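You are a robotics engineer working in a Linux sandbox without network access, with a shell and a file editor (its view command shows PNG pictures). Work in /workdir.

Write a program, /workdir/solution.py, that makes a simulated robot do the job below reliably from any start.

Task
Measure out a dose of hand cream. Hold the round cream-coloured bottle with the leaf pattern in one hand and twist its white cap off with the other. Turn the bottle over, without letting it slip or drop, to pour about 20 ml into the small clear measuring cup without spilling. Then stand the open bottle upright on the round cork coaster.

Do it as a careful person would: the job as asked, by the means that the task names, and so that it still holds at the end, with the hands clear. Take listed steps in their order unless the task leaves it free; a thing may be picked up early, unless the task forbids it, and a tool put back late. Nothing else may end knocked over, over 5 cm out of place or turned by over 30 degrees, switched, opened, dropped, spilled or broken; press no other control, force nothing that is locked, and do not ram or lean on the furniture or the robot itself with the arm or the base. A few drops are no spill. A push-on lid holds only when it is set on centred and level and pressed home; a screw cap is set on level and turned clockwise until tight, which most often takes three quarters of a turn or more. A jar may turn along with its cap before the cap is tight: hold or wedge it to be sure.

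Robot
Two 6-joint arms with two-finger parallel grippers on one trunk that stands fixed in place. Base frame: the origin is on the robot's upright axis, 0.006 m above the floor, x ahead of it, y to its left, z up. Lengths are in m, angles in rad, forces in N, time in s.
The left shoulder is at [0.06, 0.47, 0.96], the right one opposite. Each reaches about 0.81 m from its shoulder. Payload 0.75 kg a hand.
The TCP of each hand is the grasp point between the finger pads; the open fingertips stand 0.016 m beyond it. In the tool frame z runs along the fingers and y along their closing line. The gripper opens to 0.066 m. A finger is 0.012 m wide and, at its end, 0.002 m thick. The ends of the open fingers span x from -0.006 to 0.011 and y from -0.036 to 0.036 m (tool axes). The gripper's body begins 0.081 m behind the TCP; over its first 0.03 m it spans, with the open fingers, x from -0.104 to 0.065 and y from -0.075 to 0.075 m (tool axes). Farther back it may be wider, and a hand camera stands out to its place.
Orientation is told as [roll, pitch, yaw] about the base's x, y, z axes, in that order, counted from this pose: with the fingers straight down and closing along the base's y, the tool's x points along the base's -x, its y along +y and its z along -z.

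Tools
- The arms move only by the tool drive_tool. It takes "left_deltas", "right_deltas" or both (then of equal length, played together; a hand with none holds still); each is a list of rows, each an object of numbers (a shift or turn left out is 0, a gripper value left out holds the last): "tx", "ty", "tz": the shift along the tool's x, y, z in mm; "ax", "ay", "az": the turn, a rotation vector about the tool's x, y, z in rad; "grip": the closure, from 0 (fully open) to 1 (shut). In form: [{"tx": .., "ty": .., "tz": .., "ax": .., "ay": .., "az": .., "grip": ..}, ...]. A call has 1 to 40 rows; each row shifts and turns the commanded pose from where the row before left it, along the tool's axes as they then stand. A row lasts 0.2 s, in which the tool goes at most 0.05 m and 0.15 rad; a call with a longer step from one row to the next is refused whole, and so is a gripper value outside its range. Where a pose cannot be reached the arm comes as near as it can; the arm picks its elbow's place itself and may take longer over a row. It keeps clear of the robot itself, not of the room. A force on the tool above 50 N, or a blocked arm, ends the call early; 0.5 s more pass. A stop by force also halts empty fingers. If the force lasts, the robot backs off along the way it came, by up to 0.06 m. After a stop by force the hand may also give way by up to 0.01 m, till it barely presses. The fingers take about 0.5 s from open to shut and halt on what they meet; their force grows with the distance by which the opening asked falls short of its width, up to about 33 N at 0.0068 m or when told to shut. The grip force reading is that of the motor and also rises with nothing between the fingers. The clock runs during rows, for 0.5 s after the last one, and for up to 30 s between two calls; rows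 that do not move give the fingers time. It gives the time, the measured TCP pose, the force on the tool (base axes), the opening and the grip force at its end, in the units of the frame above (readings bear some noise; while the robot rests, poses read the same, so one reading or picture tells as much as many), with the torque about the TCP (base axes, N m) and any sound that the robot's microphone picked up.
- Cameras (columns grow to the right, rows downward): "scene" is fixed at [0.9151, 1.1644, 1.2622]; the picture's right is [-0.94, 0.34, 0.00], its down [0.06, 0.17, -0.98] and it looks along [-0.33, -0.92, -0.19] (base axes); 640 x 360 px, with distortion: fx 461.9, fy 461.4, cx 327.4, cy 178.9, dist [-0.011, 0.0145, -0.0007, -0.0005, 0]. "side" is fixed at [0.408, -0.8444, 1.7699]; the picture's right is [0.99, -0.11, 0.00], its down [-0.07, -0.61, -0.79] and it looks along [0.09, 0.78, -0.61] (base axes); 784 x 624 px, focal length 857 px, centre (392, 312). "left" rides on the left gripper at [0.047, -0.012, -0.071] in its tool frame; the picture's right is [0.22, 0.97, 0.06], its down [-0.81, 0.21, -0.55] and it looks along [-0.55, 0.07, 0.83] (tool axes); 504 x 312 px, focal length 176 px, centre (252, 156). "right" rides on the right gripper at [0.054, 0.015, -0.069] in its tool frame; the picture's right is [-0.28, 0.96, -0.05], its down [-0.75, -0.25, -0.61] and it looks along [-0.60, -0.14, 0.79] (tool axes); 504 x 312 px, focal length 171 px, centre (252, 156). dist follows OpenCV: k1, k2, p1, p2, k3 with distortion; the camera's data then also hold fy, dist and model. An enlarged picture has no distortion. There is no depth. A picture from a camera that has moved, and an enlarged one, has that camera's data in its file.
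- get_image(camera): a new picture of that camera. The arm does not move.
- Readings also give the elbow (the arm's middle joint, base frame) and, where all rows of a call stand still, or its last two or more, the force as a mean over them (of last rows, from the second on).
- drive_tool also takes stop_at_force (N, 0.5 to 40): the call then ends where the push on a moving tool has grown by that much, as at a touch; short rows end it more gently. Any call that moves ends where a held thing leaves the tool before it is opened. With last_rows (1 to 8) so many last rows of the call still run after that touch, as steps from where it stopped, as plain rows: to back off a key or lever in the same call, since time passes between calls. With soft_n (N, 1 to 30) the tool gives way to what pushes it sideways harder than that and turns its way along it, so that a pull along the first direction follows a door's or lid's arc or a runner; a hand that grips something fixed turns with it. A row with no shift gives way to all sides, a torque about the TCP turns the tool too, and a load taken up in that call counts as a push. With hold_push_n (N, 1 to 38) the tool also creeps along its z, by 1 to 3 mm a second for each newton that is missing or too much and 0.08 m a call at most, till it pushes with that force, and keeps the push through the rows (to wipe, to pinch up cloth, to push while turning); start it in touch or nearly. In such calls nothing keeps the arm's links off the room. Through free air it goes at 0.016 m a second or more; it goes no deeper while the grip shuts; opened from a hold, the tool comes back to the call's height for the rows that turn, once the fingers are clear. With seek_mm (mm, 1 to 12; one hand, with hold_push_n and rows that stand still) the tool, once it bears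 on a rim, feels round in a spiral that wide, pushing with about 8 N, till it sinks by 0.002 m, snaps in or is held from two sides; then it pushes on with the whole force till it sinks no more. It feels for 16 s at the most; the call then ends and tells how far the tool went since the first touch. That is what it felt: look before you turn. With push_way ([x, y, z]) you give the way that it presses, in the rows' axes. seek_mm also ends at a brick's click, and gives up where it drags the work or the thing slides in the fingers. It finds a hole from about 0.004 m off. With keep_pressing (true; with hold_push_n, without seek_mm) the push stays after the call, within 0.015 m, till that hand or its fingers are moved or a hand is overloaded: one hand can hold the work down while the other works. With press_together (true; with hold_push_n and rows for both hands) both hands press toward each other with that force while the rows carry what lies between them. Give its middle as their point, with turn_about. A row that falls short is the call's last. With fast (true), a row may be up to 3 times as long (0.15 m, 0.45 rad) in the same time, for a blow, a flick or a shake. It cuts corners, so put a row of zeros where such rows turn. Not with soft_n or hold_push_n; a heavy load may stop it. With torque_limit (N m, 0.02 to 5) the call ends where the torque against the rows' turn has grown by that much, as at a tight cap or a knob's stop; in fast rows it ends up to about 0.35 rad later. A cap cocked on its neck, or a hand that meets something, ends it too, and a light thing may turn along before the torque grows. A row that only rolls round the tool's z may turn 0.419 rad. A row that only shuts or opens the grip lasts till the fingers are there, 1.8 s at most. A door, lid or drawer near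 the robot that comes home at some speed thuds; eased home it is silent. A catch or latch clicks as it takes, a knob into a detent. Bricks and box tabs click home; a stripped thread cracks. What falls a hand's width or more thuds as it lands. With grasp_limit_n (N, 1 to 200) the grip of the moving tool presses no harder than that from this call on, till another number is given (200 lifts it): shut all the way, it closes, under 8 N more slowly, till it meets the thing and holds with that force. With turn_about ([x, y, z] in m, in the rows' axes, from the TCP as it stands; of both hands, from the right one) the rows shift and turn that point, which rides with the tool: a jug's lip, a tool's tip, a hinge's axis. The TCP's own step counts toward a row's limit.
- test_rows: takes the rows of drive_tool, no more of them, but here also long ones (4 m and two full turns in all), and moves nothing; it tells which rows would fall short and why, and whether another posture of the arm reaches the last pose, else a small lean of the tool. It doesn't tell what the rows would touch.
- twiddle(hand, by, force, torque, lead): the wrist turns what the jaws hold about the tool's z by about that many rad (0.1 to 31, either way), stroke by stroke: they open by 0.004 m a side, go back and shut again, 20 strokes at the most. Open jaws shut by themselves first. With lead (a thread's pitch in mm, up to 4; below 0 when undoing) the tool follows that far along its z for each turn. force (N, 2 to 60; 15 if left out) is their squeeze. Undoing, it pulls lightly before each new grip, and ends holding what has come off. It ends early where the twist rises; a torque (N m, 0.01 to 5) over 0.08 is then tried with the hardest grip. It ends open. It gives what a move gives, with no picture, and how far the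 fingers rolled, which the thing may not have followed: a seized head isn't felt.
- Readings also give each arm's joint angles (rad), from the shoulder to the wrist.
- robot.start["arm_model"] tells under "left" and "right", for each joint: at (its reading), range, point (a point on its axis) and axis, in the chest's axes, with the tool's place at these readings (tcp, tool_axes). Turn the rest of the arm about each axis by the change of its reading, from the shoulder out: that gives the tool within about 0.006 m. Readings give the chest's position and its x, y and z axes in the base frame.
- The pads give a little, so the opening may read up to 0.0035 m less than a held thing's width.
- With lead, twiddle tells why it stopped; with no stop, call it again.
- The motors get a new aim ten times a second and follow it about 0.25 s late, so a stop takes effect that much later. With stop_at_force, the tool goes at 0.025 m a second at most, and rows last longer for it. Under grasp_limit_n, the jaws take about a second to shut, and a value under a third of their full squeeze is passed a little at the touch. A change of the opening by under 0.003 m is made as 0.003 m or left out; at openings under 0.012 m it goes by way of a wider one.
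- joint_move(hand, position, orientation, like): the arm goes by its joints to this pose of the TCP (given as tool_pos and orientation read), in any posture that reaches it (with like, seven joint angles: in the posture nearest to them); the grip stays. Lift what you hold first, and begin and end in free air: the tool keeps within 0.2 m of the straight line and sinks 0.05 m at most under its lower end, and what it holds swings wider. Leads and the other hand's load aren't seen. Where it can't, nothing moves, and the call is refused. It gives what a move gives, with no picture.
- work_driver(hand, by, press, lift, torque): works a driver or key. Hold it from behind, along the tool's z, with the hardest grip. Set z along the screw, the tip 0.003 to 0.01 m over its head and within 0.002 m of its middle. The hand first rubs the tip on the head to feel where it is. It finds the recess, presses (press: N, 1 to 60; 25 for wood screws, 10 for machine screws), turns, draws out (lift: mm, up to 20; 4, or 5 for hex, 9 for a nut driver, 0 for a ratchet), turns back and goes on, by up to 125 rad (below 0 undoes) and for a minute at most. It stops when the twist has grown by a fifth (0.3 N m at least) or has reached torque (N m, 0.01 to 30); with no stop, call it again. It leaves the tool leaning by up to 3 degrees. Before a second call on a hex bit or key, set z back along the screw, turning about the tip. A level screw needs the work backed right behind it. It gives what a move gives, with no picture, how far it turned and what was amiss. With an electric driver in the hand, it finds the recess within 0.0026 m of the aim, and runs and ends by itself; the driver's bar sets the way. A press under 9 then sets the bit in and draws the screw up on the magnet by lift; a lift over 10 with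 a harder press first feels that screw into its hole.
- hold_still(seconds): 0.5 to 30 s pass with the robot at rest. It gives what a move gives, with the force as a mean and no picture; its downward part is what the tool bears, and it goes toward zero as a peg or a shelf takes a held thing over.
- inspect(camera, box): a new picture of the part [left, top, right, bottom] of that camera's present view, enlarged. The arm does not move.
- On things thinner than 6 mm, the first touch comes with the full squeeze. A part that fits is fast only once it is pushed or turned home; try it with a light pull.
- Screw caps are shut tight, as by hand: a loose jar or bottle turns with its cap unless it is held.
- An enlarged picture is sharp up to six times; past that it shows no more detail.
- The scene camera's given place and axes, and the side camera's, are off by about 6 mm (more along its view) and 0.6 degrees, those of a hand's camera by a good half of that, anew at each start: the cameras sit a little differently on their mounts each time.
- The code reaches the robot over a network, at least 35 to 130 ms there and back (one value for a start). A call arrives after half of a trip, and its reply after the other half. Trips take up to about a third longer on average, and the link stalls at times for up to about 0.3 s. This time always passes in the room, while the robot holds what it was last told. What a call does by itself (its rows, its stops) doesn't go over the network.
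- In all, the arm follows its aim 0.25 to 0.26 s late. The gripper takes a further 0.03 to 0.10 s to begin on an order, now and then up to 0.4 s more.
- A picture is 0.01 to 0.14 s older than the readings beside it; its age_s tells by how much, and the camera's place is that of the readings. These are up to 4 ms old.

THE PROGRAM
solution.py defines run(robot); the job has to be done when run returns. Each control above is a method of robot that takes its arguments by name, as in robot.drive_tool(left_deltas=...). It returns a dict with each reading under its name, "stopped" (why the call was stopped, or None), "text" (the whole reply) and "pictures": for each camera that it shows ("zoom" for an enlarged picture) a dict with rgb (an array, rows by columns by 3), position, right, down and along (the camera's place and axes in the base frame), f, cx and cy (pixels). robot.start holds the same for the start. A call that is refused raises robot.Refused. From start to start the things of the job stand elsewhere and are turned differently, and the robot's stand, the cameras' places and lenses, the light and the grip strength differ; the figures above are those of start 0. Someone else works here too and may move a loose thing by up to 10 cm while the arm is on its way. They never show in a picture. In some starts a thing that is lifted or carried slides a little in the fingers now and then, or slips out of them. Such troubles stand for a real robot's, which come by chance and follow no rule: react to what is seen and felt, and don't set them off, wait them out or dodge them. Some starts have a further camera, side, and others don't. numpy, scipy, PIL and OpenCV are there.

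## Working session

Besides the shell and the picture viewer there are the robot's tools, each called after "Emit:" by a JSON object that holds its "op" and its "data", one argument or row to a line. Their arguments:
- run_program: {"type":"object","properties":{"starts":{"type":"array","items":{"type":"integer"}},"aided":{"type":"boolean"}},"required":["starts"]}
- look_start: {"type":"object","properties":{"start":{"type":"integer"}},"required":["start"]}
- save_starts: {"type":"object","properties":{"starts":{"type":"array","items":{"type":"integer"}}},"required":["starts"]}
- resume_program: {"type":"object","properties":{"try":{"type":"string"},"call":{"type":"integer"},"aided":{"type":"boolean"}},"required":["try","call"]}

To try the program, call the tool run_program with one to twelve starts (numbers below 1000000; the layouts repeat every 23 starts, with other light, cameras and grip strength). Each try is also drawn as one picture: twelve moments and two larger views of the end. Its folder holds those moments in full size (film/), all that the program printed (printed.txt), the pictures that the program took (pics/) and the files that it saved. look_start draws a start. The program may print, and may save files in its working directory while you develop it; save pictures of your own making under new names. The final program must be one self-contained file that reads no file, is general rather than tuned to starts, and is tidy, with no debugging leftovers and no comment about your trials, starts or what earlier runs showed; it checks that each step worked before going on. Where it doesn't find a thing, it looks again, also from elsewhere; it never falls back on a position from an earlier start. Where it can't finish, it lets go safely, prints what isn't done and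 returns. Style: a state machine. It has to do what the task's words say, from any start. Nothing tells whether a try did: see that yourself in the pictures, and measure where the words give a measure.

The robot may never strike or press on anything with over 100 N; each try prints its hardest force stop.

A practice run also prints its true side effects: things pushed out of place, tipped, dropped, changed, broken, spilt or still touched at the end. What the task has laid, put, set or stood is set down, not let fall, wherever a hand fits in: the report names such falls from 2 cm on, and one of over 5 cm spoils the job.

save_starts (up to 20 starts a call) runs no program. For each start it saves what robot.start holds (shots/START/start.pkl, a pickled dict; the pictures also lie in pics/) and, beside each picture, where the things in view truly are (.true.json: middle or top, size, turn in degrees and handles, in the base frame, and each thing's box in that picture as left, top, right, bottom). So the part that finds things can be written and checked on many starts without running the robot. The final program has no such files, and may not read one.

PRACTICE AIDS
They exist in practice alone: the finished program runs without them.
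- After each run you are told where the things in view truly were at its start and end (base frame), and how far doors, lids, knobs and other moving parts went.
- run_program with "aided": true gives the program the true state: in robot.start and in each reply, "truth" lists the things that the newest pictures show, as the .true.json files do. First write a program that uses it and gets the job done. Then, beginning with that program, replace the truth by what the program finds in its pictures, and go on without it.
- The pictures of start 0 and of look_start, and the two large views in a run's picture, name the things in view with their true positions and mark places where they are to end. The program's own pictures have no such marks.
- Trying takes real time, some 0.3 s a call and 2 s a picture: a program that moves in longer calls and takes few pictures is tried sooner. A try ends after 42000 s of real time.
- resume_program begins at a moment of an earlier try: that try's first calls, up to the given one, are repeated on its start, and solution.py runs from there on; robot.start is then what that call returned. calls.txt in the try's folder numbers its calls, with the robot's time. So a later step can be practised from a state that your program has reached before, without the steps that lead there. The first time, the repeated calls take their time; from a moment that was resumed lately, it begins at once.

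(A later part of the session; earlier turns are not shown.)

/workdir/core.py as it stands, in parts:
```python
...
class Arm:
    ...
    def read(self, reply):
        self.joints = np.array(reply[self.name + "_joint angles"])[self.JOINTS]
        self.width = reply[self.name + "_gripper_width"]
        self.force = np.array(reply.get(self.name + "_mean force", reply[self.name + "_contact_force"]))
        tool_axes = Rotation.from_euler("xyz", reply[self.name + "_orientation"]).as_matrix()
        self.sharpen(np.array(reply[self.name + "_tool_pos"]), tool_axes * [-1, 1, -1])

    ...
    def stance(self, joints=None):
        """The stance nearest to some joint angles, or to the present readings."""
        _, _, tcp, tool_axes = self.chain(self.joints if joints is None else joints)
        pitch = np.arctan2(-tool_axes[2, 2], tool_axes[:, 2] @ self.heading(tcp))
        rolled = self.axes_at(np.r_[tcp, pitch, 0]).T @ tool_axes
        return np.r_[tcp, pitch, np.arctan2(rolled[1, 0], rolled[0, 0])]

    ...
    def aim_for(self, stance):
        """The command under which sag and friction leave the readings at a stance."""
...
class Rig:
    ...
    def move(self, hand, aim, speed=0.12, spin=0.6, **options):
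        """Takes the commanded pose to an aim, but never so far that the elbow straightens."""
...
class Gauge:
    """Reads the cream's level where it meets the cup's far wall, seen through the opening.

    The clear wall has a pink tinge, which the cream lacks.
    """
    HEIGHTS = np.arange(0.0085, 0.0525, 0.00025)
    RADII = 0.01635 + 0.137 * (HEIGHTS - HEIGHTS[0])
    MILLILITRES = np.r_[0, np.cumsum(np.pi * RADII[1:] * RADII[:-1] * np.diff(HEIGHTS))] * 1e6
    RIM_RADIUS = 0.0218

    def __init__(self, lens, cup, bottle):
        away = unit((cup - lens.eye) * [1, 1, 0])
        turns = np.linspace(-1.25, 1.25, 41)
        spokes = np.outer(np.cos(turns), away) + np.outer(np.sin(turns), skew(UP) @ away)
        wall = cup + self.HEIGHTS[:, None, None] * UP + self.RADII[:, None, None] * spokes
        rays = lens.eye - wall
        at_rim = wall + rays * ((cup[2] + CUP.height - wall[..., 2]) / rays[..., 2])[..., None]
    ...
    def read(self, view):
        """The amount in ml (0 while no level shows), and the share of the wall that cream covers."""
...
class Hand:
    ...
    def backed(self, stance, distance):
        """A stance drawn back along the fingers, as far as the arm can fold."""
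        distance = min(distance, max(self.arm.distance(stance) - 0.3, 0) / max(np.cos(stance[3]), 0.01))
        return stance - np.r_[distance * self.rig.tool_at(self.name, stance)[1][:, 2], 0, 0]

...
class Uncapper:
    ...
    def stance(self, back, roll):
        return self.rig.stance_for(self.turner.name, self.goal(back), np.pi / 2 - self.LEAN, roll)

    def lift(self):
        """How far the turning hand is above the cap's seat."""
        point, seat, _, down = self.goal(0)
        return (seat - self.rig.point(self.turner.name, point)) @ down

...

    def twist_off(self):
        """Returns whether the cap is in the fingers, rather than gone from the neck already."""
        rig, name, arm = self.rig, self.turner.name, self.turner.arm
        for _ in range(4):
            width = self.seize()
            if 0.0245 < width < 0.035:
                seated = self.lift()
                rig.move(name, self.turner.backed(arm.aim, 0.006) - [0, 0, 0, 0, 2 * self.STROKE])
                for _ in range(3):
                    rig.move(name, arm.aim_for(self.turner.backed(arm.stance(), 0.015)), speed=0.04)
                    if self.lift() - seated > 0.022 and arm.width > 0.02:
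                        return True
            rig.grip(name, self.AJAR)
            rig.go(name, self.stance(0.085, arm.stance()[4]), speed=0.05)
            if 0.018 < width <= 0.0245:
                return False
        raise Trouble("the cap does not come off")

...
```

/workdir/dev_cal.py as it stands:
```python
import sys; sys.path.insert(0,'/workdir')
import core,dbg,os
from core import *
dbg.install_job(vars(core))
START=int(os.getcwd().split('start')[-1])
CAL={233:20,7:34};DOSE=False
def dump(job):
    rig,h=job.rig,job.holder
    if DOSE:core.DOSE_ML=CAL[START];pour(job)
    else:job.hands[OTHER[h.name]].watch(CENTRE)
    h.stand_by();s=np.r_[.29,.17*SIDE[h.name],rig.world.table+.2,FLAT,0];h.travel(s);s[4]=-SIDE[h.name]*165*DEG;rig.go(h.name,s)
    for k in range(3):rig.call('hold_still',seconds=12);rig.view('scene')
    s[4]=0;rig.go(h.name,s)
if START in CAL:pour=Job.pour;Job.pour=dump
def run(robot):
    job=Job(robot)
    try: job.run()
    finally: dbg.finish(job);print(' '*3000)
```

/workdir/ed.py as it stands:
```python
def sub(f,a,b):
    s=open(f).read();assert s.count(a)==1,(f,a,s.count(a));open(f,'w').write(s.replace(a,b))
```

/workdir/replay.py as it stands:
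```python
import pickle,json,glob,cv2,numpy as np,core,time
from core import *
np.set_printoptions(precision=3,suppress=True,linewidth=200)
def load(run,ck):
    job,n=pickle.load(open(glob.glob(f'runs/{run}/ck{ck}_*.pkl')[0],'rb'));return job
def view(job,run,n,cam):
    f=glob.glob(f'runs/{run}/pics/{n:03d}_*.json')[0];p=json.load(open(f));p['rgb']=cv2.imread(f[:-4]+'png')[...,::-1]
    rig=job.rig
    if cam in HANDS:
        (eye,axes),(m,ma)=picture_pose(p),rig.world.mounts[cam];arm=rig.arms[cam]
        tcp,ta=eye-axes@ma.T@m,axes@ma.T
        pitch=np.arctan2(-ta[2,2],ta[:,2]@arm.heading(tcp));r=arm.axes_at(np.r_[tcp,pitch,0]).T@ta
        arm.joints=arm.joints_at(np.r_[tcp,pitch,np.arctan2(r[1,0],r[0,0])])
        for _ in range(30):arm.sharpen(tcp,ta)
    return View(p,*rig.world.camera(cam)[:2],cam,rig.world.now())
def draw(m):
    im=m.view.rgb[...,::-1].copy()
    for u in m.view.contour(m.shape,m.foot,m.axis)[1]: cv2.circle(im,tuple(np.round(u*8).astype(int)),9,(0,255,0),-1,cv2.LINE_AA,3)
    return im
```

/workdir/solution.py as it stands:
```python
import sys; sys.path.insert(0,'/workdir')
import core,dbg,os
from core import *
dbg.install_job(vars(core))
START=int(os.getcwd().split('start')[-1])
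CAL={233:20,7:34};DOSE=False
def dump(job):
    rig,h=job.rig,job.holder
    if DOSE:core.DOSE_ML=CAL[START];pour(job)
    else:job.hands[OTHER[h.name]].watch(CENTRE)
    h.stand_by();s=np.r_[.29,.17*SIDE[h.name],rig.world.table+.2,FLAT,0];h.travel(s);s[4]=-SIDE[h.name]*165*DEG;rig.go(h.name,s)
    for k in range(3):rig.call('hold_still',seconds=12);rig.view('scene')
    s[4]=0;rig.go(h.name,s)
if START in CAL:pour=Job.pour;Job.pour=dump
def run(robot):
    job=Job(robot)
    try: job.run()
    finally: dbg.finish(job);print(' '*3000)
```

```bash
cd /workdir && cat t33.py && python3 t33.py 2>&1 | tail -20; cat ed.py; cat bad.sh; cat dev_full.py; sed -n 80,140p dbg.py
```

```text
from replay import *
import re,os
for d in sorted(glob.glob('runs/02[67]*')+glob.glob('runs/019*')):
    job=pickle.load(open(glob.glob(d+'/ck*_uncap.pkl')[0],'rb'))[0];P=open(d+'/printed.txt').read();P=P[P.index('=== uncap'):]
    m=re.search(r'\[(\d+)\] grip (\w+) 1 -> 0.02',P);n,h=int(m[1]),m[2];a=job.rig.arms[h];J=np.loadtxt(d+'/joints.txt');J=J[(J[:,0]>=n)&(J[:,0]<=n+5)]
    p0,R=a.chain(J[0,9:15])[2:];up=-R[:,2]
    print(d[5:],*[f"| aim {(a.chain(j[3:9])[2]-p0)@up*1e3:.0f} is {(a.chain(j[9:15])[2]-p0)@up*1e3:.0f} F {j[15:18]@up:.0f}" for j in J[[0,2,3,4,5]]])
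019_start11 | aim 4 is 0 F 4 | aim 10 is 1 F 5 | aim 30 is 4 F -2 | aim 44 is 17 F -7 | aim 56 is 28 F -8
019_start12 | aim 7 is 0 F 6 | aim 13 is 0 F 3 | aim 33 is 5 F -7 | aim 48 is 15 F -9 | aim 59 is 27 F -8
019_start16 | aim 4 is 0 F 5 | aim 10 is 0 F 2 | aim 30 is 6 F -4 | aim 46 is 17 F -7 | aim 57 is 26 F -8
019_start19 | aim 4 is 0 F 5 | aim 10 is -0 F 2 | aim 33 is 6 F -5 | aim 49 is 16 F -9 | aim 59 is 27 F -8
019_start5 | aim 5 is 0 F 5 | aim 11 is -0 F 1 | aim 29 is 2 F -6 | aim 42 is 11 F -7 | aim 52 is 21 F -8
019_start7 | aim 6 is 0 F 5 | aim 12 is 0 F 3 | aim 33 is 4 F -3 | aim 47 is 16 F -8 | aim 59 is 28 F -8
026_start233 | aim 5 is 0 F 4 | aim 10 is 2 F 2 | aim 11 is 7 F -8 | aim 36 is 19 F -8 | aim 51 is 30 F -9
026_start234 | aim 3 is 0 F 5 | aim 8 is -1 F 2 | aim 9 is 9 F -5 | aim 32 is 19 F -9 | aim 52 is 31 F -8
026_start240 | aim 3 is 0 F 5 | aim 8 is -1 F 5 | aim 9 is 3 F -3 | aim 31 is 14 F -7 | aim 45 is 27 F -8
026_start245 | aim 25 is 0 F -4 | aim 30 is 3 F -6 | aim 31 is 13 F -9 | aim 44 is 24 F -7 | aim 55 is 102 F -9
026_start247 | aim 3 is 0 F 6 | aim 8 is -1 F 0 | aim 10 is 7 F -5 | aim 32 is 18 F -8 | aim 50 is 30 F -7
026_start251 | aim 9 is 0 F 2 | aim 14 is 3 F 1 | aim 15 is 10 F -6 | aim 35 is 20 F -8 | aim 52 is 30 F -8
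026_start252 | aim 3 is 0 F 5 | aim 8 is 1 F 4 | aim 9 is 7 F -6 | aim 35 is 21 F -8 | aim 51 is 35 F -8
026_start7 | aim 16 is 0 F 1 | aim 20 is 1 F 2 | aim 21 is 11 F -8 | aim 41 is 23 F -8 | aim 53 is 103 F -9
027_start233 | aim 5 is 0 F 4 | aim 10 is 1 F 1 | aim 11 is 4 F -8 | aim 35 is 16 F -8 | aim 48 is 30 F -9
027_start240 | aim 4 is 0 F 4 | aim 9 is -2 F 3 | aim 10 is 3 F -4 | aim 28 is 10 F -8 | aim 43 is 20 F -7
027_start241 | aim 4 is 0 F 5 | aim 9 is -1 F 3 | aim 10 is 4 F -4 | aim 31 is 15 F -8 | aim 46 is 26 F -7
027_start242 | aim 25 is 0 F -4 | aim 30 is 4 F -5 | aim 31 is 16 F -7 | aim 47 is 27 F -9 | aim 59 is 114 F -9
027_start250 | aim 28 is 0 F -4 | aim 33 is 8 F -4 | aim 34 is 18 F -7 | aim 50 is 32 F -7 | aim 60 is 111 F -8
027_start7 | aim 24 is 0 F -3 | aim 29 is 3 F -5 | aim 30 is 16 F -9 | aim 46 is 28 F -8 | aim 58 is 106 F -9
def sub(f,a,b):
    s=open(f).read();assert s.count(a)==1,(f,a,s.count(a));open(f,'w').write(s.replace(a,b))
# spots that failed or surprised
for r in "$@"; do echo $r; awk '/spot/ && /share/ {n++; if($8<0.5||$6<0.6||$10>4) print substr($0,1,100)} END{print n" spots"}' runs/$r/printed.txt; done
import sys; sys.path.insert(0,'/workdir')
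import core,dbg
from core import *
dbg.install_job(vars(core))
def run(robot):
    job=Job(robot)
    try: job.run()
    finally: dbg.finish(job);print(' '*3000)
    def zoom2(self,*a):
        v=S['view']=zoom(self,*a);S['age']=v and S['last']['pictures']['zoom'].get('age_s');return v
    Rig.zoom=zoom2
    Gauge=g['Gauge'];ginit=Gauge.__init__
    def ginit2(self,lens,cup,bottle):S['cup']=cup;ginit(self,lens,cup,bottle)
    Gauge.__init__=ginit2
    gauge=Pourer.gauge
    def gauge2(self,*a,**k):
        n0=S['n'];r=gauge(self,*a,**k);f,ax,_=self.world.pose(self.things.places['bottle']);c=S['cup']
        print(f"   [{S['n']}] gauge t={self.rig.time} tilt {np.degrees(np.arccos(ax[2])):.1f} mouth",((f+ax*.167-c)*1e3).round(0),'seen %d'%(S['n']-n0),'ml',round(float(r[0]),1),'covered %.2f'%r[1],f'wall {time.time()-T0:.0f}',flush=True)
        v=S['view'];S.setdefault('gauges',[]).append((S['n'],self.rig.time,v.rgb,v.eye,v.axes,v.f,v.centre,c,f,ax,r[0],0,S['age']))
        return r
    Pourer.gauge=gauge2
def finish(job):
    print('=== end',S['n'],job.rig.time,thing_errors(job))
    pickle.dump(S.get('gauges',[]),open('gauges.pkl','wb'))
    if job.board is not None:
        b=job.board;im=np.zeros(b.margin.shape+(3,),'u1');im[...,1]=np.minimum(b.margin*3000+60*(b.margin>0),255)
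        for c in b.tall:im[int(round((c[0]-.3)/.01)),int(round((c[1]+.7)/.01)),2]=255
        cv2.imwrite('board.png',cv2.resize(im[::-1,::-1],None,fx=4,fy=4,interpolation=0))
```

```bash
cd /workdir && cat src/c_view.py src/d_world.py
```

```text
# ---------------------------------------------------------------------------- pictures

def picture_pose(picture):
    axes = np.column_stack([picture["right"], picture["down"], picture["along"]])
    return np.array(picture["position"], float), Rotation.from_matrix(axes).as_matrix()


class Lens:
    """A pinhole camera at a place."""

    def __init__(self, picture, eye, axes):
        self.eye, self.axes, self.f = eye, axes, float(picture["f"])
        self.centre = np.array([picture["cx"], picture["cy"]], float) - 0.5
        self.size = np.array(picture["rgb"].shape[1::-1])

    def project(self, points):
        local = (points - self.eye) @ self.axes
        return local[..., :2] / np.maximum(local[..., 2:], 1e-3) * self.f + self.centre

    def ray(self, pixels):
        flat = (np.asarray(pixels) - self.centre) / self.f
        return unit(np.concatenate([flat, np.ones_like(flat[..., :1])], -1) @ self.axes.T)

    def inside(self, pixels, margin=3):
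        return ((pixels >= margin) & (pixels <= self.size - 1 - margin)).all(-1)

    def pixels_per_metre(self, point):
        return self.f / max((point - self.eye) @ self.axes[:, 2], 0.04)

    def contour(self, shape, foot, axis):
        """The silhouette's points, their pixels and their normals in the picture."""
        points, normals = shape.outline(self.eye, foot, axis)
        return points, self.project(points), unit((normals @ self.axes)[:, :2])


class Match:
    """A shape's outline laid on a picture."""

    def __init__(self, view, shape, foot, axis, share=0.0, seen=0.0, evidence=None):
        self.view, self.shape, self.foot, self.axis = view, shape, foot, axis
        self.share = share        # part of the outline in view that lies on edges
        self.seen = seen          # part of the whole outline that does
        self.evidence = evidence  # what the edges say about shift, turn and size

    def holds(self, seen, share=0.6):
        """Whether enough of the outline was found, round something of the right hue."""
        if self.seen < seen or self.share < share:
            return False
        pixels = self.view.contour(self.shape, self.foot, self.axis)[1]
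        pixels = 0.7 * pixels + 0.3 * self.view.project(self.foot + self.axis * self.shape.height / 2)
        hues = self.view.sample(self.view.tints, pixels)[self.view.inside(pixels), :2]
        low, high = np.array(COLOURS[self.shape.kind])[:, :2]
        return np.sum(((hues > low - 0.05) & (hues < high + 0.08)).all(1)) > 0.4 * len(hues)


class View(Lens):
    """A picture, with the means to find outlines in it."""

    def __init__(self, picture, eye, axes, camera=None, moment=None):
        super().__init__(picture, eye, axes)
        self.camera, self.moment = camera, moment
        self.rgb = np.ascontiguousarray(picture["rgb"])
        if "dist" in picture:
            ideal = np.array([[self.f, 0, self.centre[0]], [0, self.f, self.centre[1]], [0, 0, 1]])
            real = ideal.copy()
            real[1, 1] = picture["fy"]
            self.rgb = cv2.undistort(self.rgb, real, np.array(picture["dist"], float), None, ideal)
        lab = cv2.cvtColor(self.rgb.astype("f4") / 255, cv2.COLOR_RGB2Lab)
        self.lab = cv2.GaussianBlur(lab, (0, 0), 0.8) * np.float32([1, 1.5, 1.5])

    @staticmethod
    def sample(image, pixels):
        grid = np.asarray(pixels, "f4").reshape(-1, pixels.shape[-2], 2)
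        values = cv2.remap(image, grid, None, cv2.INTER_LINEAR, borderMode=cv2.BORDER_REPLICATE)
        return values.reshape(pixels.shape[:-1] + image.shape[2:])

    @cached_property
    def tints(self):
        """log(red / green), log(green / blue) and log(green) at each pixel."""
        red, green, blue = cv2.split(np.log(cv2.GaussianBlur(self.rgb.astype("f4"), (0, 0), 1) + 4))
        return np.dstack([red - green, green - blue, green])

    @cached_property
    def wood(self):
        """The tints of the sideboard, which is the commonest reddish thing."""
        reddish = self.tints[self.tints[..., 0] > 0.22]
        return np.median(reddish if len(reddish) else self.tints[0], axis=0)

    def coloured_like(self, shape, pixels):
        low, high = COLOURS[shape.kind]
        tints = self.sample(self.tints, pixels) - self.wood * [0, 0, 1]
        return ((tints > low) & (tints < high)).all(-1) & self.inside(pixels)

    def wooden(self, pixels):
        off = self.sample(self.tints, pixels) - self.wood
        alike = (off > [-0.5 * self.wood[0], -0.6, -0.8]) & (off < [0.4, 0.35, 0.7])
        return alike.all(-1) & self.inside(pixels)

    def edges(self, pixels, normals, spread):
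        """How far along each normal the likeliest edge lies, and a weight for it."""
        steps = np.arange(-int(2 * spread) - 3, int(2 * spread) + 4.0)
        lines = pixels[:, None] + steps[:, None] * normals[:, None]
        sideways = (normals[:, ::-1] * [1, -1])[:, None]
        colour = np.mean([self.sample(self.lab, lines + s * sideways) for s in (-1.5, 0, 1.5)], 0)
        change = norm(colour[:, 2:] - colour[:, :-2])
        before, here, after, steps = change[:, :-2], change[:, 1:-1], change[:, 2:], steps[2:-2]
        peak = (here >= after) & (here > before) & (here > 2)
        merit = peak * here / (here + 8) * np.exp(-0.5 * (steps / spread) ** 2)
        best = np.arange(len(pixels)), merit.argmax(1)
        bend = np.minimum((before - 2 * here + after)[best], -1e-6)
        offset = steps[best[1]] + peak[best] * 0.5 * (before - after)[best] / bend
        return offset, (peak * here / (here + 4))[best]

    def grain(self, shrink=1.0, blur=0.9):
        """Edge direction at each pixel as (cos, sin) of twice its angle, faded where edges are weak."""
        small = cv2.resize(self.lab, None, fx=shrink, fy=shrink, interpolation=cv2.INTER_AREA)
        small = cv2.GaussianBlur(small, (0, 0), blur)
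        dx, dy = cv2.Sobel(small, -1, 1, 0) / 4, cv2.Sobel(small, -1, 0, 1) / 4
        xx, yy, xy = (dx * dx).sum(-1), (dy * dy).sum(-1), (dx * dy).sum(-1)
        return np.dstack([xx - yy, 2 * xy]) / (xx + yy + 16)[..., None]

    def hunt(self, shape, level):
        """Places all over the sideboard that have a shape's colour and outline, the best first."""
        shrink = min(1.0, 380 / self.pixels_per_metre(np.array([0.6, 0, level])))
        grain, found = self.grain(shrink), []
        steps = grid(np.arange(-0.03, 0.03, 0.004), np.arange(-0.03, 0.03, 0.004), 0).reshape(-1, 1, 3)
        core = UP * shape.height * 0.45
        for foot in grid(np.arange(0.33, 0.9, 0.06), np.arange(-0.75, 0.8, 0.06), level).reshape(-1, 3):
            shifts = steps[self.coloured_like(shape, self.project(foot + core + steps))[:, 0]]
            if len(shifts):
                points, _, normals = self.contour(shape, foot, UP)
                pixels = self.project(points + shifts)
                doubled = np.column_stack([2 * normals[:, 0] ** 2 - 1, 2 * normals.prod(1)])
                edge = np.sum(self.sample(grain, (pixels + 0.5) * shrink - 0.5) * doubled, -1)
                inner = self.project(0.6 * points + 0.4 * (foot + core) + shifts)
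                lowest = points[points[:, 2] < points[:, 2].min() + 0.04]
                around = self.project(1.4 * lowest - 0.4 * foot + shifts)
                score = (np.mean(edge * self.inside(pixels), 1) * self.coloured_like(shape, inner).mean(1)
                         * np.minimum(0.4 + self.wooden(around).mean(1), 1))
                found.append((score.max(), foot + shifts[score.argmax(), 0]))
        found.sort(key=lambda entry: -entry[0])
        return [(score, foot) for k, (score, foot) in enumerate(found[:8])
                if score > 0.15 and all(norm(foot - other) > 0.05 for _, other in found[:k])]

    def search(self, shape, foot, axis, reach, turn=0.0, scale=0.0):
        """Slides the outline over the picture, by up to `reach` metres, to where it fits best."""
        middle = foot + axis * shape.height / 2
        extent = np.ptp(np.clip(self.contour(shape, foot, axis)[1], 0, self.size), axis=0).max()
        shrink = min(1.0, (110 if shape.height > 0.1 else 50) / max(extent, 1))
        span = int(reach * self.pixels_per_metre(middle) * shrink) + 1
        grain = np.pad(self.grain(shrink), ((2 * span, 2 * span), (2 * span, 2 * span), (0, 0)))
        cos, sin = grain[..., 0].copy(), grain[..., 1].copy()
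        far = np.add.outer(*[np.linspace(-1, 1, 2 * span + 1, dtype="f4") ** 2] * 2)
        found = []
        for twist in np.linspace(-turn, turn, 2 * round(turn / 0.05) + 1) * (turn > 0.025):
            for stretch in 1 + np.linspace(-scale, scale, 2 * round(scale / 0.06) + 1) * (scale > 0.03):
                tilted = rot(unit(middle - self.eye) * twist) @ axis
                centre = self.eye + (middle - self.eye) * stretch
                base = centre - tilted * shape.height / 2
                _, pixels, normals = self.contour(shape, base, tilted)
                corners = np.round((pixels + 0.5) * shrink - 0.5).astype(int) + span
                score = np.zeros_like(far)
                for (x, y), (nx, ny) in zip(corners, normals.astype("f4")):
                    window = np.s_[max(y, 0):max(y + len(far), 0), max(x, 0):max(x + len(far), 0)]
                    if cos[window].shape == far.shape:
                        score += cos[window] * (nx * nx - ny * ny) + sin[window] * (2 * nx * ny)
                score = score / len(pixels) - 0.04 * far
                y, x = np.unravel_index(score.argmax(), score.shape)
                slide = self.axes[:, :2] @ [x - span, y - span] / shrink / self.pixels_per_metre(centre)
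                found.append((score[y, x], base + slide, tilted))
        return max(found, key=lambda entry: entry[0])[1:]

    def fit(self, shape, foot, axis, tilt=0.05, capture=0.003):
        """Draws the outline onto the edges that lie within about `capture` metres of it."""
        first_foot, first_axis = foot, axis
        scale = self.pixels_per_metre(foot + axis * shape.height / 2)
        stiffness = np.diag([0.02 ** -2] * 3 + [tilt ** -2] * 2)
        for spread in np.geomspace(max(capture * scale, 2.5), max(0.0005 * scale, 1.2), 7):
            points, pixels, normals = self.contour(shape, foot, axis)
            shown = self.inside(pixels)
            if shown.sum() < 8:
                return Match(self, shape, foot, axis)
            points, pixels, normals = points[shown], pixels[shown], normals[shown]
            offset, weight = self.edges(pixels, normals, spread)
            local, sideways = (points - self.eye) @ self.axes, across(axis)
            pull = np.column_stack([normals, -np.sum(normals * local[:, :2], 1) / local[:, 2]])
            pull = pull * (self.f / local[:, 2:]) @ self.axes.T
            levers = points - foot
            slope = np.column_stack([pull, np.cross(levers, pull) @ sideways.T])
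            back = stiffness @ np.r_[first_foot - foot, sideways @ skew(axis) @ first_axis]
            step = np.zeros(5)
            for _ in range(4):
                trust = weight / (1 + ((offset - slope @ step) / (0.6 * spread)) ** 2) ** 2
                weighted = slope.T * trust / spread ** 2
                step = np.linalg.solve(weighted @ slope + stiffness, weighted @ offset + back)
            foot, axis = foot + step[:3], rot(step[3:] @ sideways) @ axis
        left = offset - slope @ step
        good = (weight > 0) & (np.abs(left) < 0.8 * spread)
        rows = np.column_stack([pull @ self.axes, np.cross(levers, pull) @ self.axes,
                                np.sum(levers * pull, 1), -left])
        noise = np.hypot(0.15, 0.00012 * scale) * np.sqrt(len(shown))
        evidence = np.linalg.qr(rows * (np.sqrt(trust) * good)[:, None] / noise, mode="r")[:7]
        return Match(self, shape, foot, axis, good.mean(), good.sum() / len(shown), evidence)


# ---------------------------------------------------------------------------- calibration

class Place:
    """Where a thing is for a while: standing on the sideboard, or fixed in a hand."""

    def __init__(self, unknowns, hand=None, axis=UP, raised=0.0):
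        self.unknowns, self.hand, self.axis, self.raised = unknowns, hand, axis, raised


class World:
    """One least-squares estimate of the arms' and cameras' errors and of the things' places.

    Every sighting adds to it. Poses come with their twist (shift at the origin, then turn) for a
    change of each unknown. A moment holds each arm's joint readings and whether it bears the bottle.
    """

    def __init__(self, arms, pictures):
        self.arms, self.sightings = arms, []
        self.values, self.priors, self.spreads = np.zeros(0), np.zeros(0), np.zeros(0)
        self.covariance = np.zeros((0, 0))
        self.offsets = {h: self.add(0, np.array([0.7, 0.7, 0.7, 2.5, 1.5, 2.5]) * DEG) for h in HANDS}
        self.bases = {h: self.add(0, [0.004] * 3) for h in HANDS}
        self.flexes = {h: self.add(0, np.array([0.06, 0.08, 0.3]) * DEG) for h in HANDS}
        self.sizes = {kind: self.add(0, [0.015]) for kind in ("bottle", "cup", "coaster")}
        self.sizes["finger"] = self.add(0, [1e-4])
        self.top = self.add(arms["left"].shoulder[2] - 0.08, [0.02])
        self.mounts, self.mount_errors = {}, {}
        for name, picture in pictures.items():
            eye, axes = picture_pose(picture)
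            if name in HANDS:
                _, _, tcp, tool_axes = arms[name].chain(arms[name].joints)
                self.mounts[name] = tool_axes.T @ (eye - tcp), tool_axes.T @ axes
                self.mount_errors[name] = self.add(0, [0.003, 0.003, 0.005] + [0.3 * DEG] * 3)
            else:
                self.mounts[name] = eye, axes
                self.mount_errors[name] = self.add(0, [0.005, 0.005, 0.009] + [0.45 * DEG] * 3)

    def add(self, value, spread):
        """New unknowns with their prior; returns their slice."""
        first, value = len(self.values), value + np.zeros(len(spread))
        self.values, self.priors = np.r_[self.values, value], np.r_[self.priors, value]
        self.spreads = np.r_[self.spreads, spread]
        self.covariance = np.pad(self.covariance, (0, len(spread)))
        self.covariance[first:, first:] = np.diag(np.square(spread))
        return slice(first, len(self.values))

    def standing(self, foot, spread=0.1, raised=0.0):
        return Place(self.add(foot[:2], [spread] * 2), raised=raised)

    def held(self, hand, foot, axis, spread=0.005, tilt=0.08):
        """A place in a hand; foot and axis are in the tool's frame."""
        return Place(self.add(np.r_[foot, 0, 0], np.r_[np.ones(3) * spread, tilt, tilt]), hand, axis)

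    @property
    def table(self):
        return self.values[self.top][0]

    def now(self):
        return {name: (arm.joints, arm.loaded) for name, arm in self.arms.items()}

    def tool(self, hand, moment=None):
        """The true place and axes of a tool."""
        joints, loaded = (moment or self.now())[hand]
        arm, bending = self.arms[hand], [1, 2, 4]
        points, axes, tcp, _ = arm.chain(joints)
        masses = np.array([0.8, 0.7, 0.8, 0.25 * loaded])
        centres = np.array([points[1] + points[2], points[2] + points[4], points[4] + tcp, 2 * tcp]) / 2
        torques = np.array([9.8 * axes[j] @ skew(UP) @ (masses[k:] @ (centres[k:] - points[j]))
                            for k, j in enumerate(bending)])
        joints = joints + self.values[self.offsets[hand]]
        joints[bending] += self.values[self.flexes[hand]] * torques
        points, axes, tcp, tool_axes = arm.chain(joints)
        shift = self.values[self.bases[hand]]
        screws = np.hstack([np.cross(points + shift, axes), axes]).T
        twist = np.zeros((6, len(self.values)))
        twist[:, self.offsets[hand]] = screws
        twist[:, self.flexes[hand]] = screws[:, bending] * torques
        twist[:3, self.bases[hand]] = np.eye(3)
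        return tcp + shift, tool_axes, twist

    def camera(self, name, moment=None):
        (eye, axes), error = self.mounts[name], self.values[self.mount_errors[name]]
        eye, axes = eye + axes @ error[:3], axes @ rot(error[3:])
        twist = np.zeros((6, len(self.values)))
        if name in HANDS:
            tcp, tool_axes, twist = self.tool(name, moment)
            eye, axes = tcp + tool_axes @ eye, tool_axes @ axes
        twist[:, self.mount_errors[name]] = np.block([[axes, skew(eye) @ axes], [0 * axes, axes]])
        return eye, axes, twist

    def in_hand(self, place):
        """Foot and axis of a held thing in the tool's frame."""
        values = self.values[place.unknowns]
        return values[:3].copy(), rot(values[3:] @ across(place.axis)) @ place.axis

    def pose(self, place, moment=None):
        """Foot and axis of a thing in the base frame."""
        if place.hand is None:
            twist = np.zeros((6, len(self.values)))
            twist[:2, place.unknowns], twist[2, self.top] = np.eye(2), 1
            return np.r_[self.values[place.unknowns], self.table + place.raised], place.axis, twist
        tcp, tool_axes, twist = self.tool(place.hand, moment)
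        foot, axis = self.in_hand(place)
        foot, sideways = tcp + tool_axes @ foot, tool_axes @ across(place.axis).T
        twist[:, place.unknowns] = np.block([[tool_axes, skew(foot) @ sideways],
                                             [0 * tool_axes, sideways]])
        return foot, tool_axes @ axis, twist

    def expected(self, camera, place, moment):
        """Foot and axis in a camera's frame, and their slope."""
        eye, axes, camera_twist = self.camera(camera, moment)
        foot, axis, twist = self.pose(place, moment)
        shift, turn = np.split(twist - camera_twist, 2)
        slope = np.vstack([axes.T @ (shift - skew(foot) @ turn), axes.T @ turn])
        return axes.T @ (foot - eye), axes.T @ axis, slope

    def doubt(self, camera, place):
        """How unsure a thing's look from a camera is: sideways, in depth and in turn."""
        slope = self.expected(camera, place, None)[2]
        spread = np.sqrt(np.sum(slope @ self.covariance * slope, 1))
        return spread[:2].max(), spread[2], spread[3:].max()

    def misfit(self, sighting):
        """A sighting's residuals in standard deviations, and their slope."""
        camera, moment, place, kind, seen_foot, seen_axis, evidence = sighting
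        foot, axis, slope = self.expected(camera, place, moment)
        size = np.zeros(len(self.values))
        size[self.sizes[kind]] = 1
        miss = evidence @ np.r_[foot - seen_foot, skew(seen_axis) @ axis, size @ self.values, 1]
        slope = evidence[:, :7] @ np.vstack([slope, size])
        play = np.hstack([slope[:, self.offsets[h]] * [4, 5, 5, 12, 12, 12] for h in HANDS]) * 1e-4
        whiten = np.linalg.inv(np.linalg.cholesky(np.eye(len(miss)) + play @ play.T))
        return whiten @ miss, whiten @ slope

    @staticmethod
    def sighting(match, place):
        view = match.view
        return (view.camera, view.moment, place, match.shape.kind,
                (match.foot - view.eye) @ view.axes, match.axis @ view.axes, match.evidence)

    def surprise(self, match, place):
        """By how many standard deviations a match is at odds with what is known."""
        miss, slope = self.misfit(self.sighting(match, place))
        spread = np.eye(len(miss)) + slope @ self.covariance @ slope.T
        return np.sqrt(miss @ np.linalg.solve(spread, miss))

    def learn(self, match, place):
        self.sightings.append(self.sighting(match, place))
        for sweep in range(8):
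            normal = np.diag(self.spreads ** -2)
            pull = (self.priors - self.values) / self.spreads ** 2
            for sighting in self.sightings:
                miss, slope = self.misfit(sighting)
                newest = sweep < 2 and sighting is self.sightings[-1]
                trust = 1.0 if newest else 1 / (1 + miss @ miss / 20)
                normal += trust * slope.T @ slope
                pull -= trust * slope.T @ miss
            self.covariance = np.linalg.inv(normal)
            step = self.covariance @ pull
            self.values = self.values + step
            if sweep >= 2 and step @ pull < 0.3:
                break
```

```bash
cd /workdir && cat > /tmp/e.py <<'EOF'
from ed import sub
sub('src/f_gauge.py','''    MILLILITRES = np.r_[0, np.cumsum(np.pi * RADII[1:] * RADII[:-1] * np.diff(HEIGHTS))] * 1e6
''','''    ZERO_LEVEL = 0.0155  # how high the edge of the thinnest layer shows
    MILLILITRES = 0.1 + np.cumsum(np.pi * RADII ** 2 * np.gradient(HEIGHTS) * (HEIGHTS > ZERO_LEVEL)) * 1e6
''')
sub('src/i_cap.py','''            if 0.0245 < width < 0.035:
                seated = self.lift()
                rig.move(name, self.turner.backed(arm.aim, 0.006) - [0, 0, 0, 0, 2 * self.STROKE])
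                for _ in range(3):
                    rig.move(name, arm.aim_for(self.turner.backed(arm.stance(), 0.015)), speed=0.04)
                    if self.lift() - seated > 0.022 and arm.width > 0.02:
                        return True
''','''            if 0.0245 < width < 0.035 and self.unscrew():
                return True
''')
sub('src/i_cap.py','''    def twist_off(self):
''','''    def unscrew(self):
        """Turns the cap by one stroke and pulls it lightly. Returns whether it has come along."""
        rig, turner, arm = self.rig, self.turner, self.turner.arm
        seated = self.lift()
        rig.move(turner.name, turner.backed(arm.aim, 0.006) - [0, 0, 0, 0, 2 * self.STROKE])
        for _ in range(6):
            rig.move(turner.name, arm.aim_for(turner.backed(arm.stance(), 0.015)), speed=0.04)
            if self.lift() - seated > 0.025:
                break
        return self.lift() - seated > 0.015 and arm.width > 0.02

    def twist_off(self):
''')
EOF
python3 - <<'EOF'
import sys; sys.path.insert(0,'/workdir')
exec(open('/tmp/e.py').read())
EOF
cat src/[a-k]_*.py > core.py && python3 -c "
from core import *
G=Gauge
old=np.r_[0, np.cumsum(np.pi * G.RADII[1:] * G.RADII[:-1] * np.diff(G.HEIGHTS))] * 1e6
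for o in (10.5,19.1,21.8,26,36.8): print(o,np.interp(o,old,G.MILLILITRES).round(1))
"; for a in "0" "1" "0 g"; do python3 fake.py $a 2>&1 | grep "TROU\|UNRE\|Error" | head -3; done
```

```text
10.5 4.6
19.1 13.2
21.8 15.9
26 20.1
36.8 31.0
```

```bash
cd /workdir && sed -i 's/CAL={233:20,7:34};DOSE=False/CAL={233:20,7:20};DOSE=True/' dev_cal.py && cp dev_cal.py solution.py && grep CAL= solution.py
```

```text
CAL={233:20,7:20};DOSE=True
```

Emit:
{"op": "run_program", "data": {
  "starts": [233,7,299,300,301,302,304,305],
  "aided": true
}}

```text
start 233: the program ran to its end; ended at 203 s after 168 calls; force stops 0; side effects: spilled 111 ml or g; cream pump is still touched; something was spilt; picture: runs/028_start233/film.png
truly, at the start (base frame, m): hand cream bottle middle [0.527, 0.127, 0.97], turned 58.0 degrees; measuring cup middle [0.628, -0.15, 0.913], turned -161.0 degrees; cork coaster middle [0.742, 0.139, 0.888], turned -1.0 degrees; lid middle [0.527, 0.127, 1.049], turned 58.0 degrees; radio volume knob middle [0.658, -0.605, 0.941], turned to 0.0 degrees (shut 0.0, open 270.0); table lamp middle [0.55, -0.789, 1.096], turned -96.0 degrees
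truly, at the end (base frame, m): hand cream bottle middle [0.292, -0.164, 1.081], turned 59.0 degrees; measuring cup middle [0.628, -0.15, 0.913], turned -161.0 degrees; cork coaster middle [0.742, 0.139, 0.888], turned -1.0 degrees; lid middle [0.429, 0.165, 0.894], turned -124.0 degrees; third sideboard drawer middle [0.494, -0.334, 0.748], slid to 0.0 (shut 0.0, open 0.288)
truly, parts that move: radio volume knob turns from 0 (shut) to 270 (open) degrees: 0 at the start, 0 to 0 on the way, 0 at the end; second sideboard drawer slides from 0 (shut) to 288 (open) mm: 0 at the start, 0 to 0 on the way, 0 at the end; third sideboard drawer slides from 0 (shut) to 288 (open) mm: 0 at the start, 0 to 0 on the way, 0 at the end; first sideboard drawer slides from 0 (shut) to 288 (open) mm: 0 at the start, 0 to 0 on the way, 0 at the end

start 7: the program ran to its end; ended at 203 s after 183 calls; force stops 0; side effects: spilled 95 ml or g; cream pump is still touched; something was spilt; picture: runs/028_start7/film.png
truly, at the start (base frame, m): hand cream bottle middle [0.434, -0.044, 0.96], turned 22.0 degrees; measuring cup middle [0.741, -0.199, 0.903], turned 148.0 degrees; cork coaster middle [0.545, 0.021, 0.878], turned 15.0 degrees; lid middle [0.434, -0.044, 1.039], turned 22.0 degrees
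truly, at the end (base frame, m): hand cream bottle middle [0.299, -0.178, 1.075], turned 24.0 degrees; measuring cup middle [0.741, -0.199, 0.903], turned 148.0 degrees; cork coaster middle [0.545, 0.021, 0.878], turned 15.0 degrees; lid middle [0.441, 0.158, 0.884], turned -161.0 degrees
truly, parts that move: second sideboard drawer slides from 0 (shut) to 288 (open) mm: 0 at the start, 0 to 0 on the way, 0 at the end; third sideboard drawer slides from 0 (shut) to 288 (open) mm: 0 at the start, 0 to 0 on the way, 0 at the end; lantern switch turns from -7 (shut) to 7 (open) degrees: -7 at the start, -7 to -7 on the way, -7 at the end; first sideboard drawer slides from 0 (shut) to 288 (open) mm: 0 at the start, 0 to 0 on the way, 0 at the end; radio volume knob turns from 0 (shut) to 270 (open) degrees: 0 at the start, 0 to 0 on the way, 0 at the end; radio tuning knob turns from 0 (shut) to 270 (open) degrees: 0 at the start, 0 to 0 on the way, 0 at the end

start 299: the program ran to its end; ended at 217 s after 211 calls; force stops 0; side effects: none; picture: runs/028_start299/film.png
truly, at the start (base frame, m): hand cream bottle middle [0.597, -0.02, 0.958], turned -32.0 degrees; measuring cup middle [0.708, -0.122, 0.902], turned 44.0 degrees; cork coaster middle [0.662, 0.238, 0.877], turned -142.0 degrees; lid middle [0.597, -0.02, 1.038], turned -32.0 degrees
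truly, at the end (base frame, m): hand cream bottle middle [0.664, 0.238, 0.963], turned -7.0 degrees; measuring cup middle [0.708, -0.122, 0.902], turned 44.0 degrees; cork coaster middle [0.664, 0.237, 0.877], turned -142.0 degrees
truly, parts that move: third sideboard drawer slides from 0 (shut) to 288 (open) mm: 0 at the start, 0 to 0 on the way, 0 at the end; second sideboard drawer slides from 0 (shut) to 288 (open) mm: 0 at the start, 0 to 0 on the way, 0 at the end; first sideboard drawer slides from 0 (shut) to 288 (open) mm: 0 at the start, 0 to 0 on the way, 0 at the end

start 300: the program ran to its end; ended at 193 s after 203 calls; force stops 0; side effects: none; picture: runs/028_start300/film.png
truly, at the start (base frame, m): hand cream bottle middle [0.473, -0.033, 0.962], turned -23.0 degrees; measuring cup middle [0.62, -0.16, 0.906], turned 147.0 degrees; cork coaster middle [0.703, 0.116, 0.88], turned 76.0 degrees; lid middle [0.473, -0.033, 1.041], turned -23.0 degrees
truly, at the end (base frame, m): hand cream bottle middle [0.705, 0.115, 0.967], turned -12.0 degrees; measuring cup middle [0.62, -0.16, 0.906], turned 147.0 degrees; cork coaster middle [0.703, 0.116, 0.88], turned 76.0 degrees; lid middle [0.443, 0.155, 0.886], turned 160.0 degrees; rechargeable lantern middle [0.443, 0.626, 0.993], turned -34.0 degrees; lantern switch middle [0.415, 0.585, 0.913], turned to -7.0 degrees (shut -7.0, open 7.0)
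truly, parts that move: second sideboard drawer slides from 0 (shut) to 288 (open) mm: 0 at the start, 0 to 0 on the way, 0 at the end; third sideboard drawer slides from 0 (shut) to 288 (open) mm: 0 at the start, 0 to 0 on the way, 0 at the end; first sideboard drawer slides from 0 (shut) to 288 (open) mm: 0 at the start, 0 to 0 on the way, 0 at the end; lantern switch turns from -7 (shut) to 7 (open) degrees: -7 at the start, -7 to -7 on the way, -7 at the end; radio volume knob turns from 0 (shut) to 270 (open) degrees: 0 at the start, 0 to 0 on the way, 0 at the end

start 301: the program ran to its end; ended at 184 s after 184 calls; force stops 0; side effects: none; picture: runs/028_start301/film.png
truly, at the start (base frame, m): hand cream bottle middle [0.463, -0.482, 0.963], turned 91.0 degrees; measuring cup middle [0.756, -0.508, 0.906], turned 55.0 degrees; cork coaster middle [0.558, -0.392, 0.881], turned -101.0 degrees; lid middle [0.463, -0.482, 1.042], turned 91.0 degrees; rechargeable lantern middle [0.484, 0.249, 0.994], turned -40.0 degrees; lantern switch middle [0.452, 0.211, 0.914], turned to -7.0 degrees (shut -7.0, open 7.0)
truly, at the end (base frame, m): hand cream bottle middle [0.559, -0.392, 0.967], turned 102.0 degrees; measuring cup middle [0.756, -0.508, 0.906], turned 55.0 degrees; cork coaster middle [0.56, -0.392, 0.881], turned -101.0 degrees; rechargeable lantern middle [0.484, 0.249, 0.994], turned -40.0 degrees; lantern switch middle [0.452, 0.211, 0.914], turned to -7.0 degrees (shut -7.0, open 7.0); lid middle [0.402, 0.105, 0.887], turned -37.0 degrees
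truly, parts that move: lantern switch turns from -7 (shut) to 7 (open) degrees: -7 at the start, -7 to -7 on the way, -7 at the end; second sideboard drawer slides from 0 (shut) to 288 (open) mm: 0 at the start, 0 to 0 on the way, 0 at the end; third sideboard drawer slides from 0 (shut) to 288 (open) mm: 0 at the start, 0 to 0 on the way, 0 at the end; first sideboard drawer slides from 0 (shut) to 288 (open) mm: 0 at the start, 0 to 0 on the way, 0 at the end

start 302: the program ran to its end; ended at 199 s after 211 calls; force stops 0; side effects: none; picture: runs/028_start302/film.png
truly, at the start (base frame, m): hand cream bottle middle [0.527, 0.127, 0.97], turned 58.0 degrees; measuring cup middle [0.628, -0.15, 0.913], turned -161.0 degrees; cork coaster middle [0.742, 0.139, 0.888], turned -1.0 degrees; lid middle [0.527, 0.127, 1.049], turned 58.0 degrees; radio volume knob middle [0.658, -0.605, 0.941], turned to 0.0 degrees (shut 0.0, open 270.0); table lamp middle [0.55, -0.789, 1.096], turned -96.0 degrees
truly, at the end (base frame, m): hand cream bottle middle [0.743, 0.136, 0.974], turned 66.0 degrees; measuring cup middle [0.628, -0.15, 0.913], turned -161.0 degrees; cork coaster middle [0.744, 0.138, 0.888], turned -1.0 degrees; lid middle [0.44, 0.158, 0.894], turned -121.0 degrees
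truly, parts that move: radio volume knob turns from 0 (shut) to 270 (open) degrees: 0 at the start, 0 to 0 on the way, 0 at the end; second sideboard drawer slides from 0 (shut) to 288 (open) mm: 0 at the start, 0 to 0 on the way, 0 at the end; third sideboard drawer slides from 0 (shut) to 288 (open) mm: 0 at the start, 0 to 0 on the way, 0 at the end; first sideboard drawer slides from 0 (shut) to 288 (open) mm: 0 at the start, 0 to 0 on the way, 0 at the end

start 304: the program ran to its end; ended at 293 s after 280 calls; force stops 0; side effects: none; picture: runs/028_start304/film.png
truly, at the start (base frame, m): hand cream bottle middle [0.625, -0.26, 0.963], turned 53.0 degrees; measuring cup middle [0.757, -0.367, 0.907], turned -131.0 degrees; cork coaster middle [0.602, -0.125, 0.881], turned 111.0 degrees; rechargeable lantern middle [0.522, 0.377, 0.994], turned -100.0 degrees; lantern switch middle [0.474, 0.386, 0.914], turned to -7.0 degrees (shut -7.0, open 7.0); lid middle [0.625, -0.26, 1.042], turned 53.0 degrees
truly, at the end (base frame, m): hand cream bottle middle [0.518, 0.0, 0.963], turned 78.0 degrees; measuring cup middle [0.757, -0.367, 0.907], turned -131.0 degrees; cork coaster middle [0.602, -0.125, 0.881], turned 111.0 degrees; lid middle [0.436, 0.159, 0.887], turned -97.0 degrees; rechargeable lantern middle [0.522, 0.377, 0.994], turned -100.0 degrees; lantern switch middle [0.474, 0.386, 0.914], turned to -7.0 degrees (shut -7.0, open 7.0)
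truly, parts that move: lantern switch turns from -7 (shut) to 7 (open) degrees: -7 at the start, -7 to -7 on the way, -7 at the end; second sideboard drawer slides from 0 (shut) to 288 (open) mm: 0 at the start, 0 to 0 on the way, 0 at the end; third sideboard drawer slides from 0 (shut) to 288 (open) mm: 0 at the start, 0 to 0 on the way, 0 at the end; first sideboard drawer slides from 0 (shut) to 288 (open) mm: 0 at the start, 0 to 0 on the way, 0 at the end; radio volume knob turns from 0 (shut) to 270 (open) degrees: 0 at the start, 0 to 0 on the way, 0 at the end

start 305: the program ran to its end; ended at 181 s after 191 calls; force stops 0; side effects: none; picture: runs/028_start305/film.png
truly, at the start (base frame, m): hand cream bottle middle [0.687, 0.153, 0.96], turned 66.0 degrees; measuring cup middle [0.526, 0.136, 0.904], turned 0.0 degrees; cork coaster middle [0.679, 0.286, 0.879], turned -49.0 degrees; ceiling fan dial middle [0.22, -0.784, 1.246], turned to 0.0 degrees (shut 0.0, open 120.0); table lamp switch middle [0.647, -0.527, 0.969], slid to -0.0 (shut 0.0, open 0.002); lid middle [0.687, 0.153, 1.04], turned 66.0 degrees
truly, at the end (base frame, m): hand cream bottle middle [0.68, 0.285, 0.965], turned 74.0 degrees; measuring cup middle [0.526, 0.136, 0.904], turned 0.0 degrees; cork coaster middle [0.681, 0.286, 0.879], turned -50.0 degrees
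truly, parts that move: ceiling fan dial turns from 0 (shut) to 120 (open) degrees: 0 at the start, 0 to 0 on the way, 0 at the end; table lamp switch slides from 0 (shut) to 2 (open) mm: -0 at the start, -0 to -0 on the way, -0 at the end; second sideboard drawer slides from 0 (shut) to 288 (open) mm: 0 at the start, 0 to 0 on the way, 0 at the end; third sideboard drawer slides from 0 (shut) to 288 (open) mm: 0 at the start, 0 to 0 on the way, 0 at the end; radio volume knob turns from 0 (shut) to 270 (open) degrees: 0 at the start, 0 to 0 on the way, 0 at the end; radio tuning knob turns from 0 (shut) to 270 (open) degrees: 0 at the start, 0 to 0 on the way, 0 at the end; fourth sideboard drawer slides from 0 (shut) to 288 (open) mm: -0 at the start, -0 to -0 on the way, -0 at the end
```

```bash
cd /workdir && for d in runs/028_start*; do echo $d; grep -v "^   \|^===\|^\[" $d/printed.txt | cut -c1-150 | grep -v "^ *$"; grep "TEXT\|STOPPED" $d/printed.txt | cut -c1-160 | head -4; done
```

```text
runs/028_start233
The cup holds 21.5 ml.
runs/028_start299
The cup holds 20.9 ml.
runs/028_start300
The cup holds 21.4 ml.
runs/028_start301
The cup holds 22.5 ml.
runs/028_start302
The cup holds 20.5 ml.
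runs/028_start304
pour: Moved('cup')
pour: Moved('cup')
pour: Moved('cup')
pour: Moved('cup')
pour: Moved('cup')
pour: Moved('cup')
pour: Moved('cup')
pour: Moved('cup')
Not done: pouring the dose, standing the bottle on the coaster.
runs/028_start305
The cup holds 21.3 ml.
runs/028_start7
The cup holds 21.1 ml.
```

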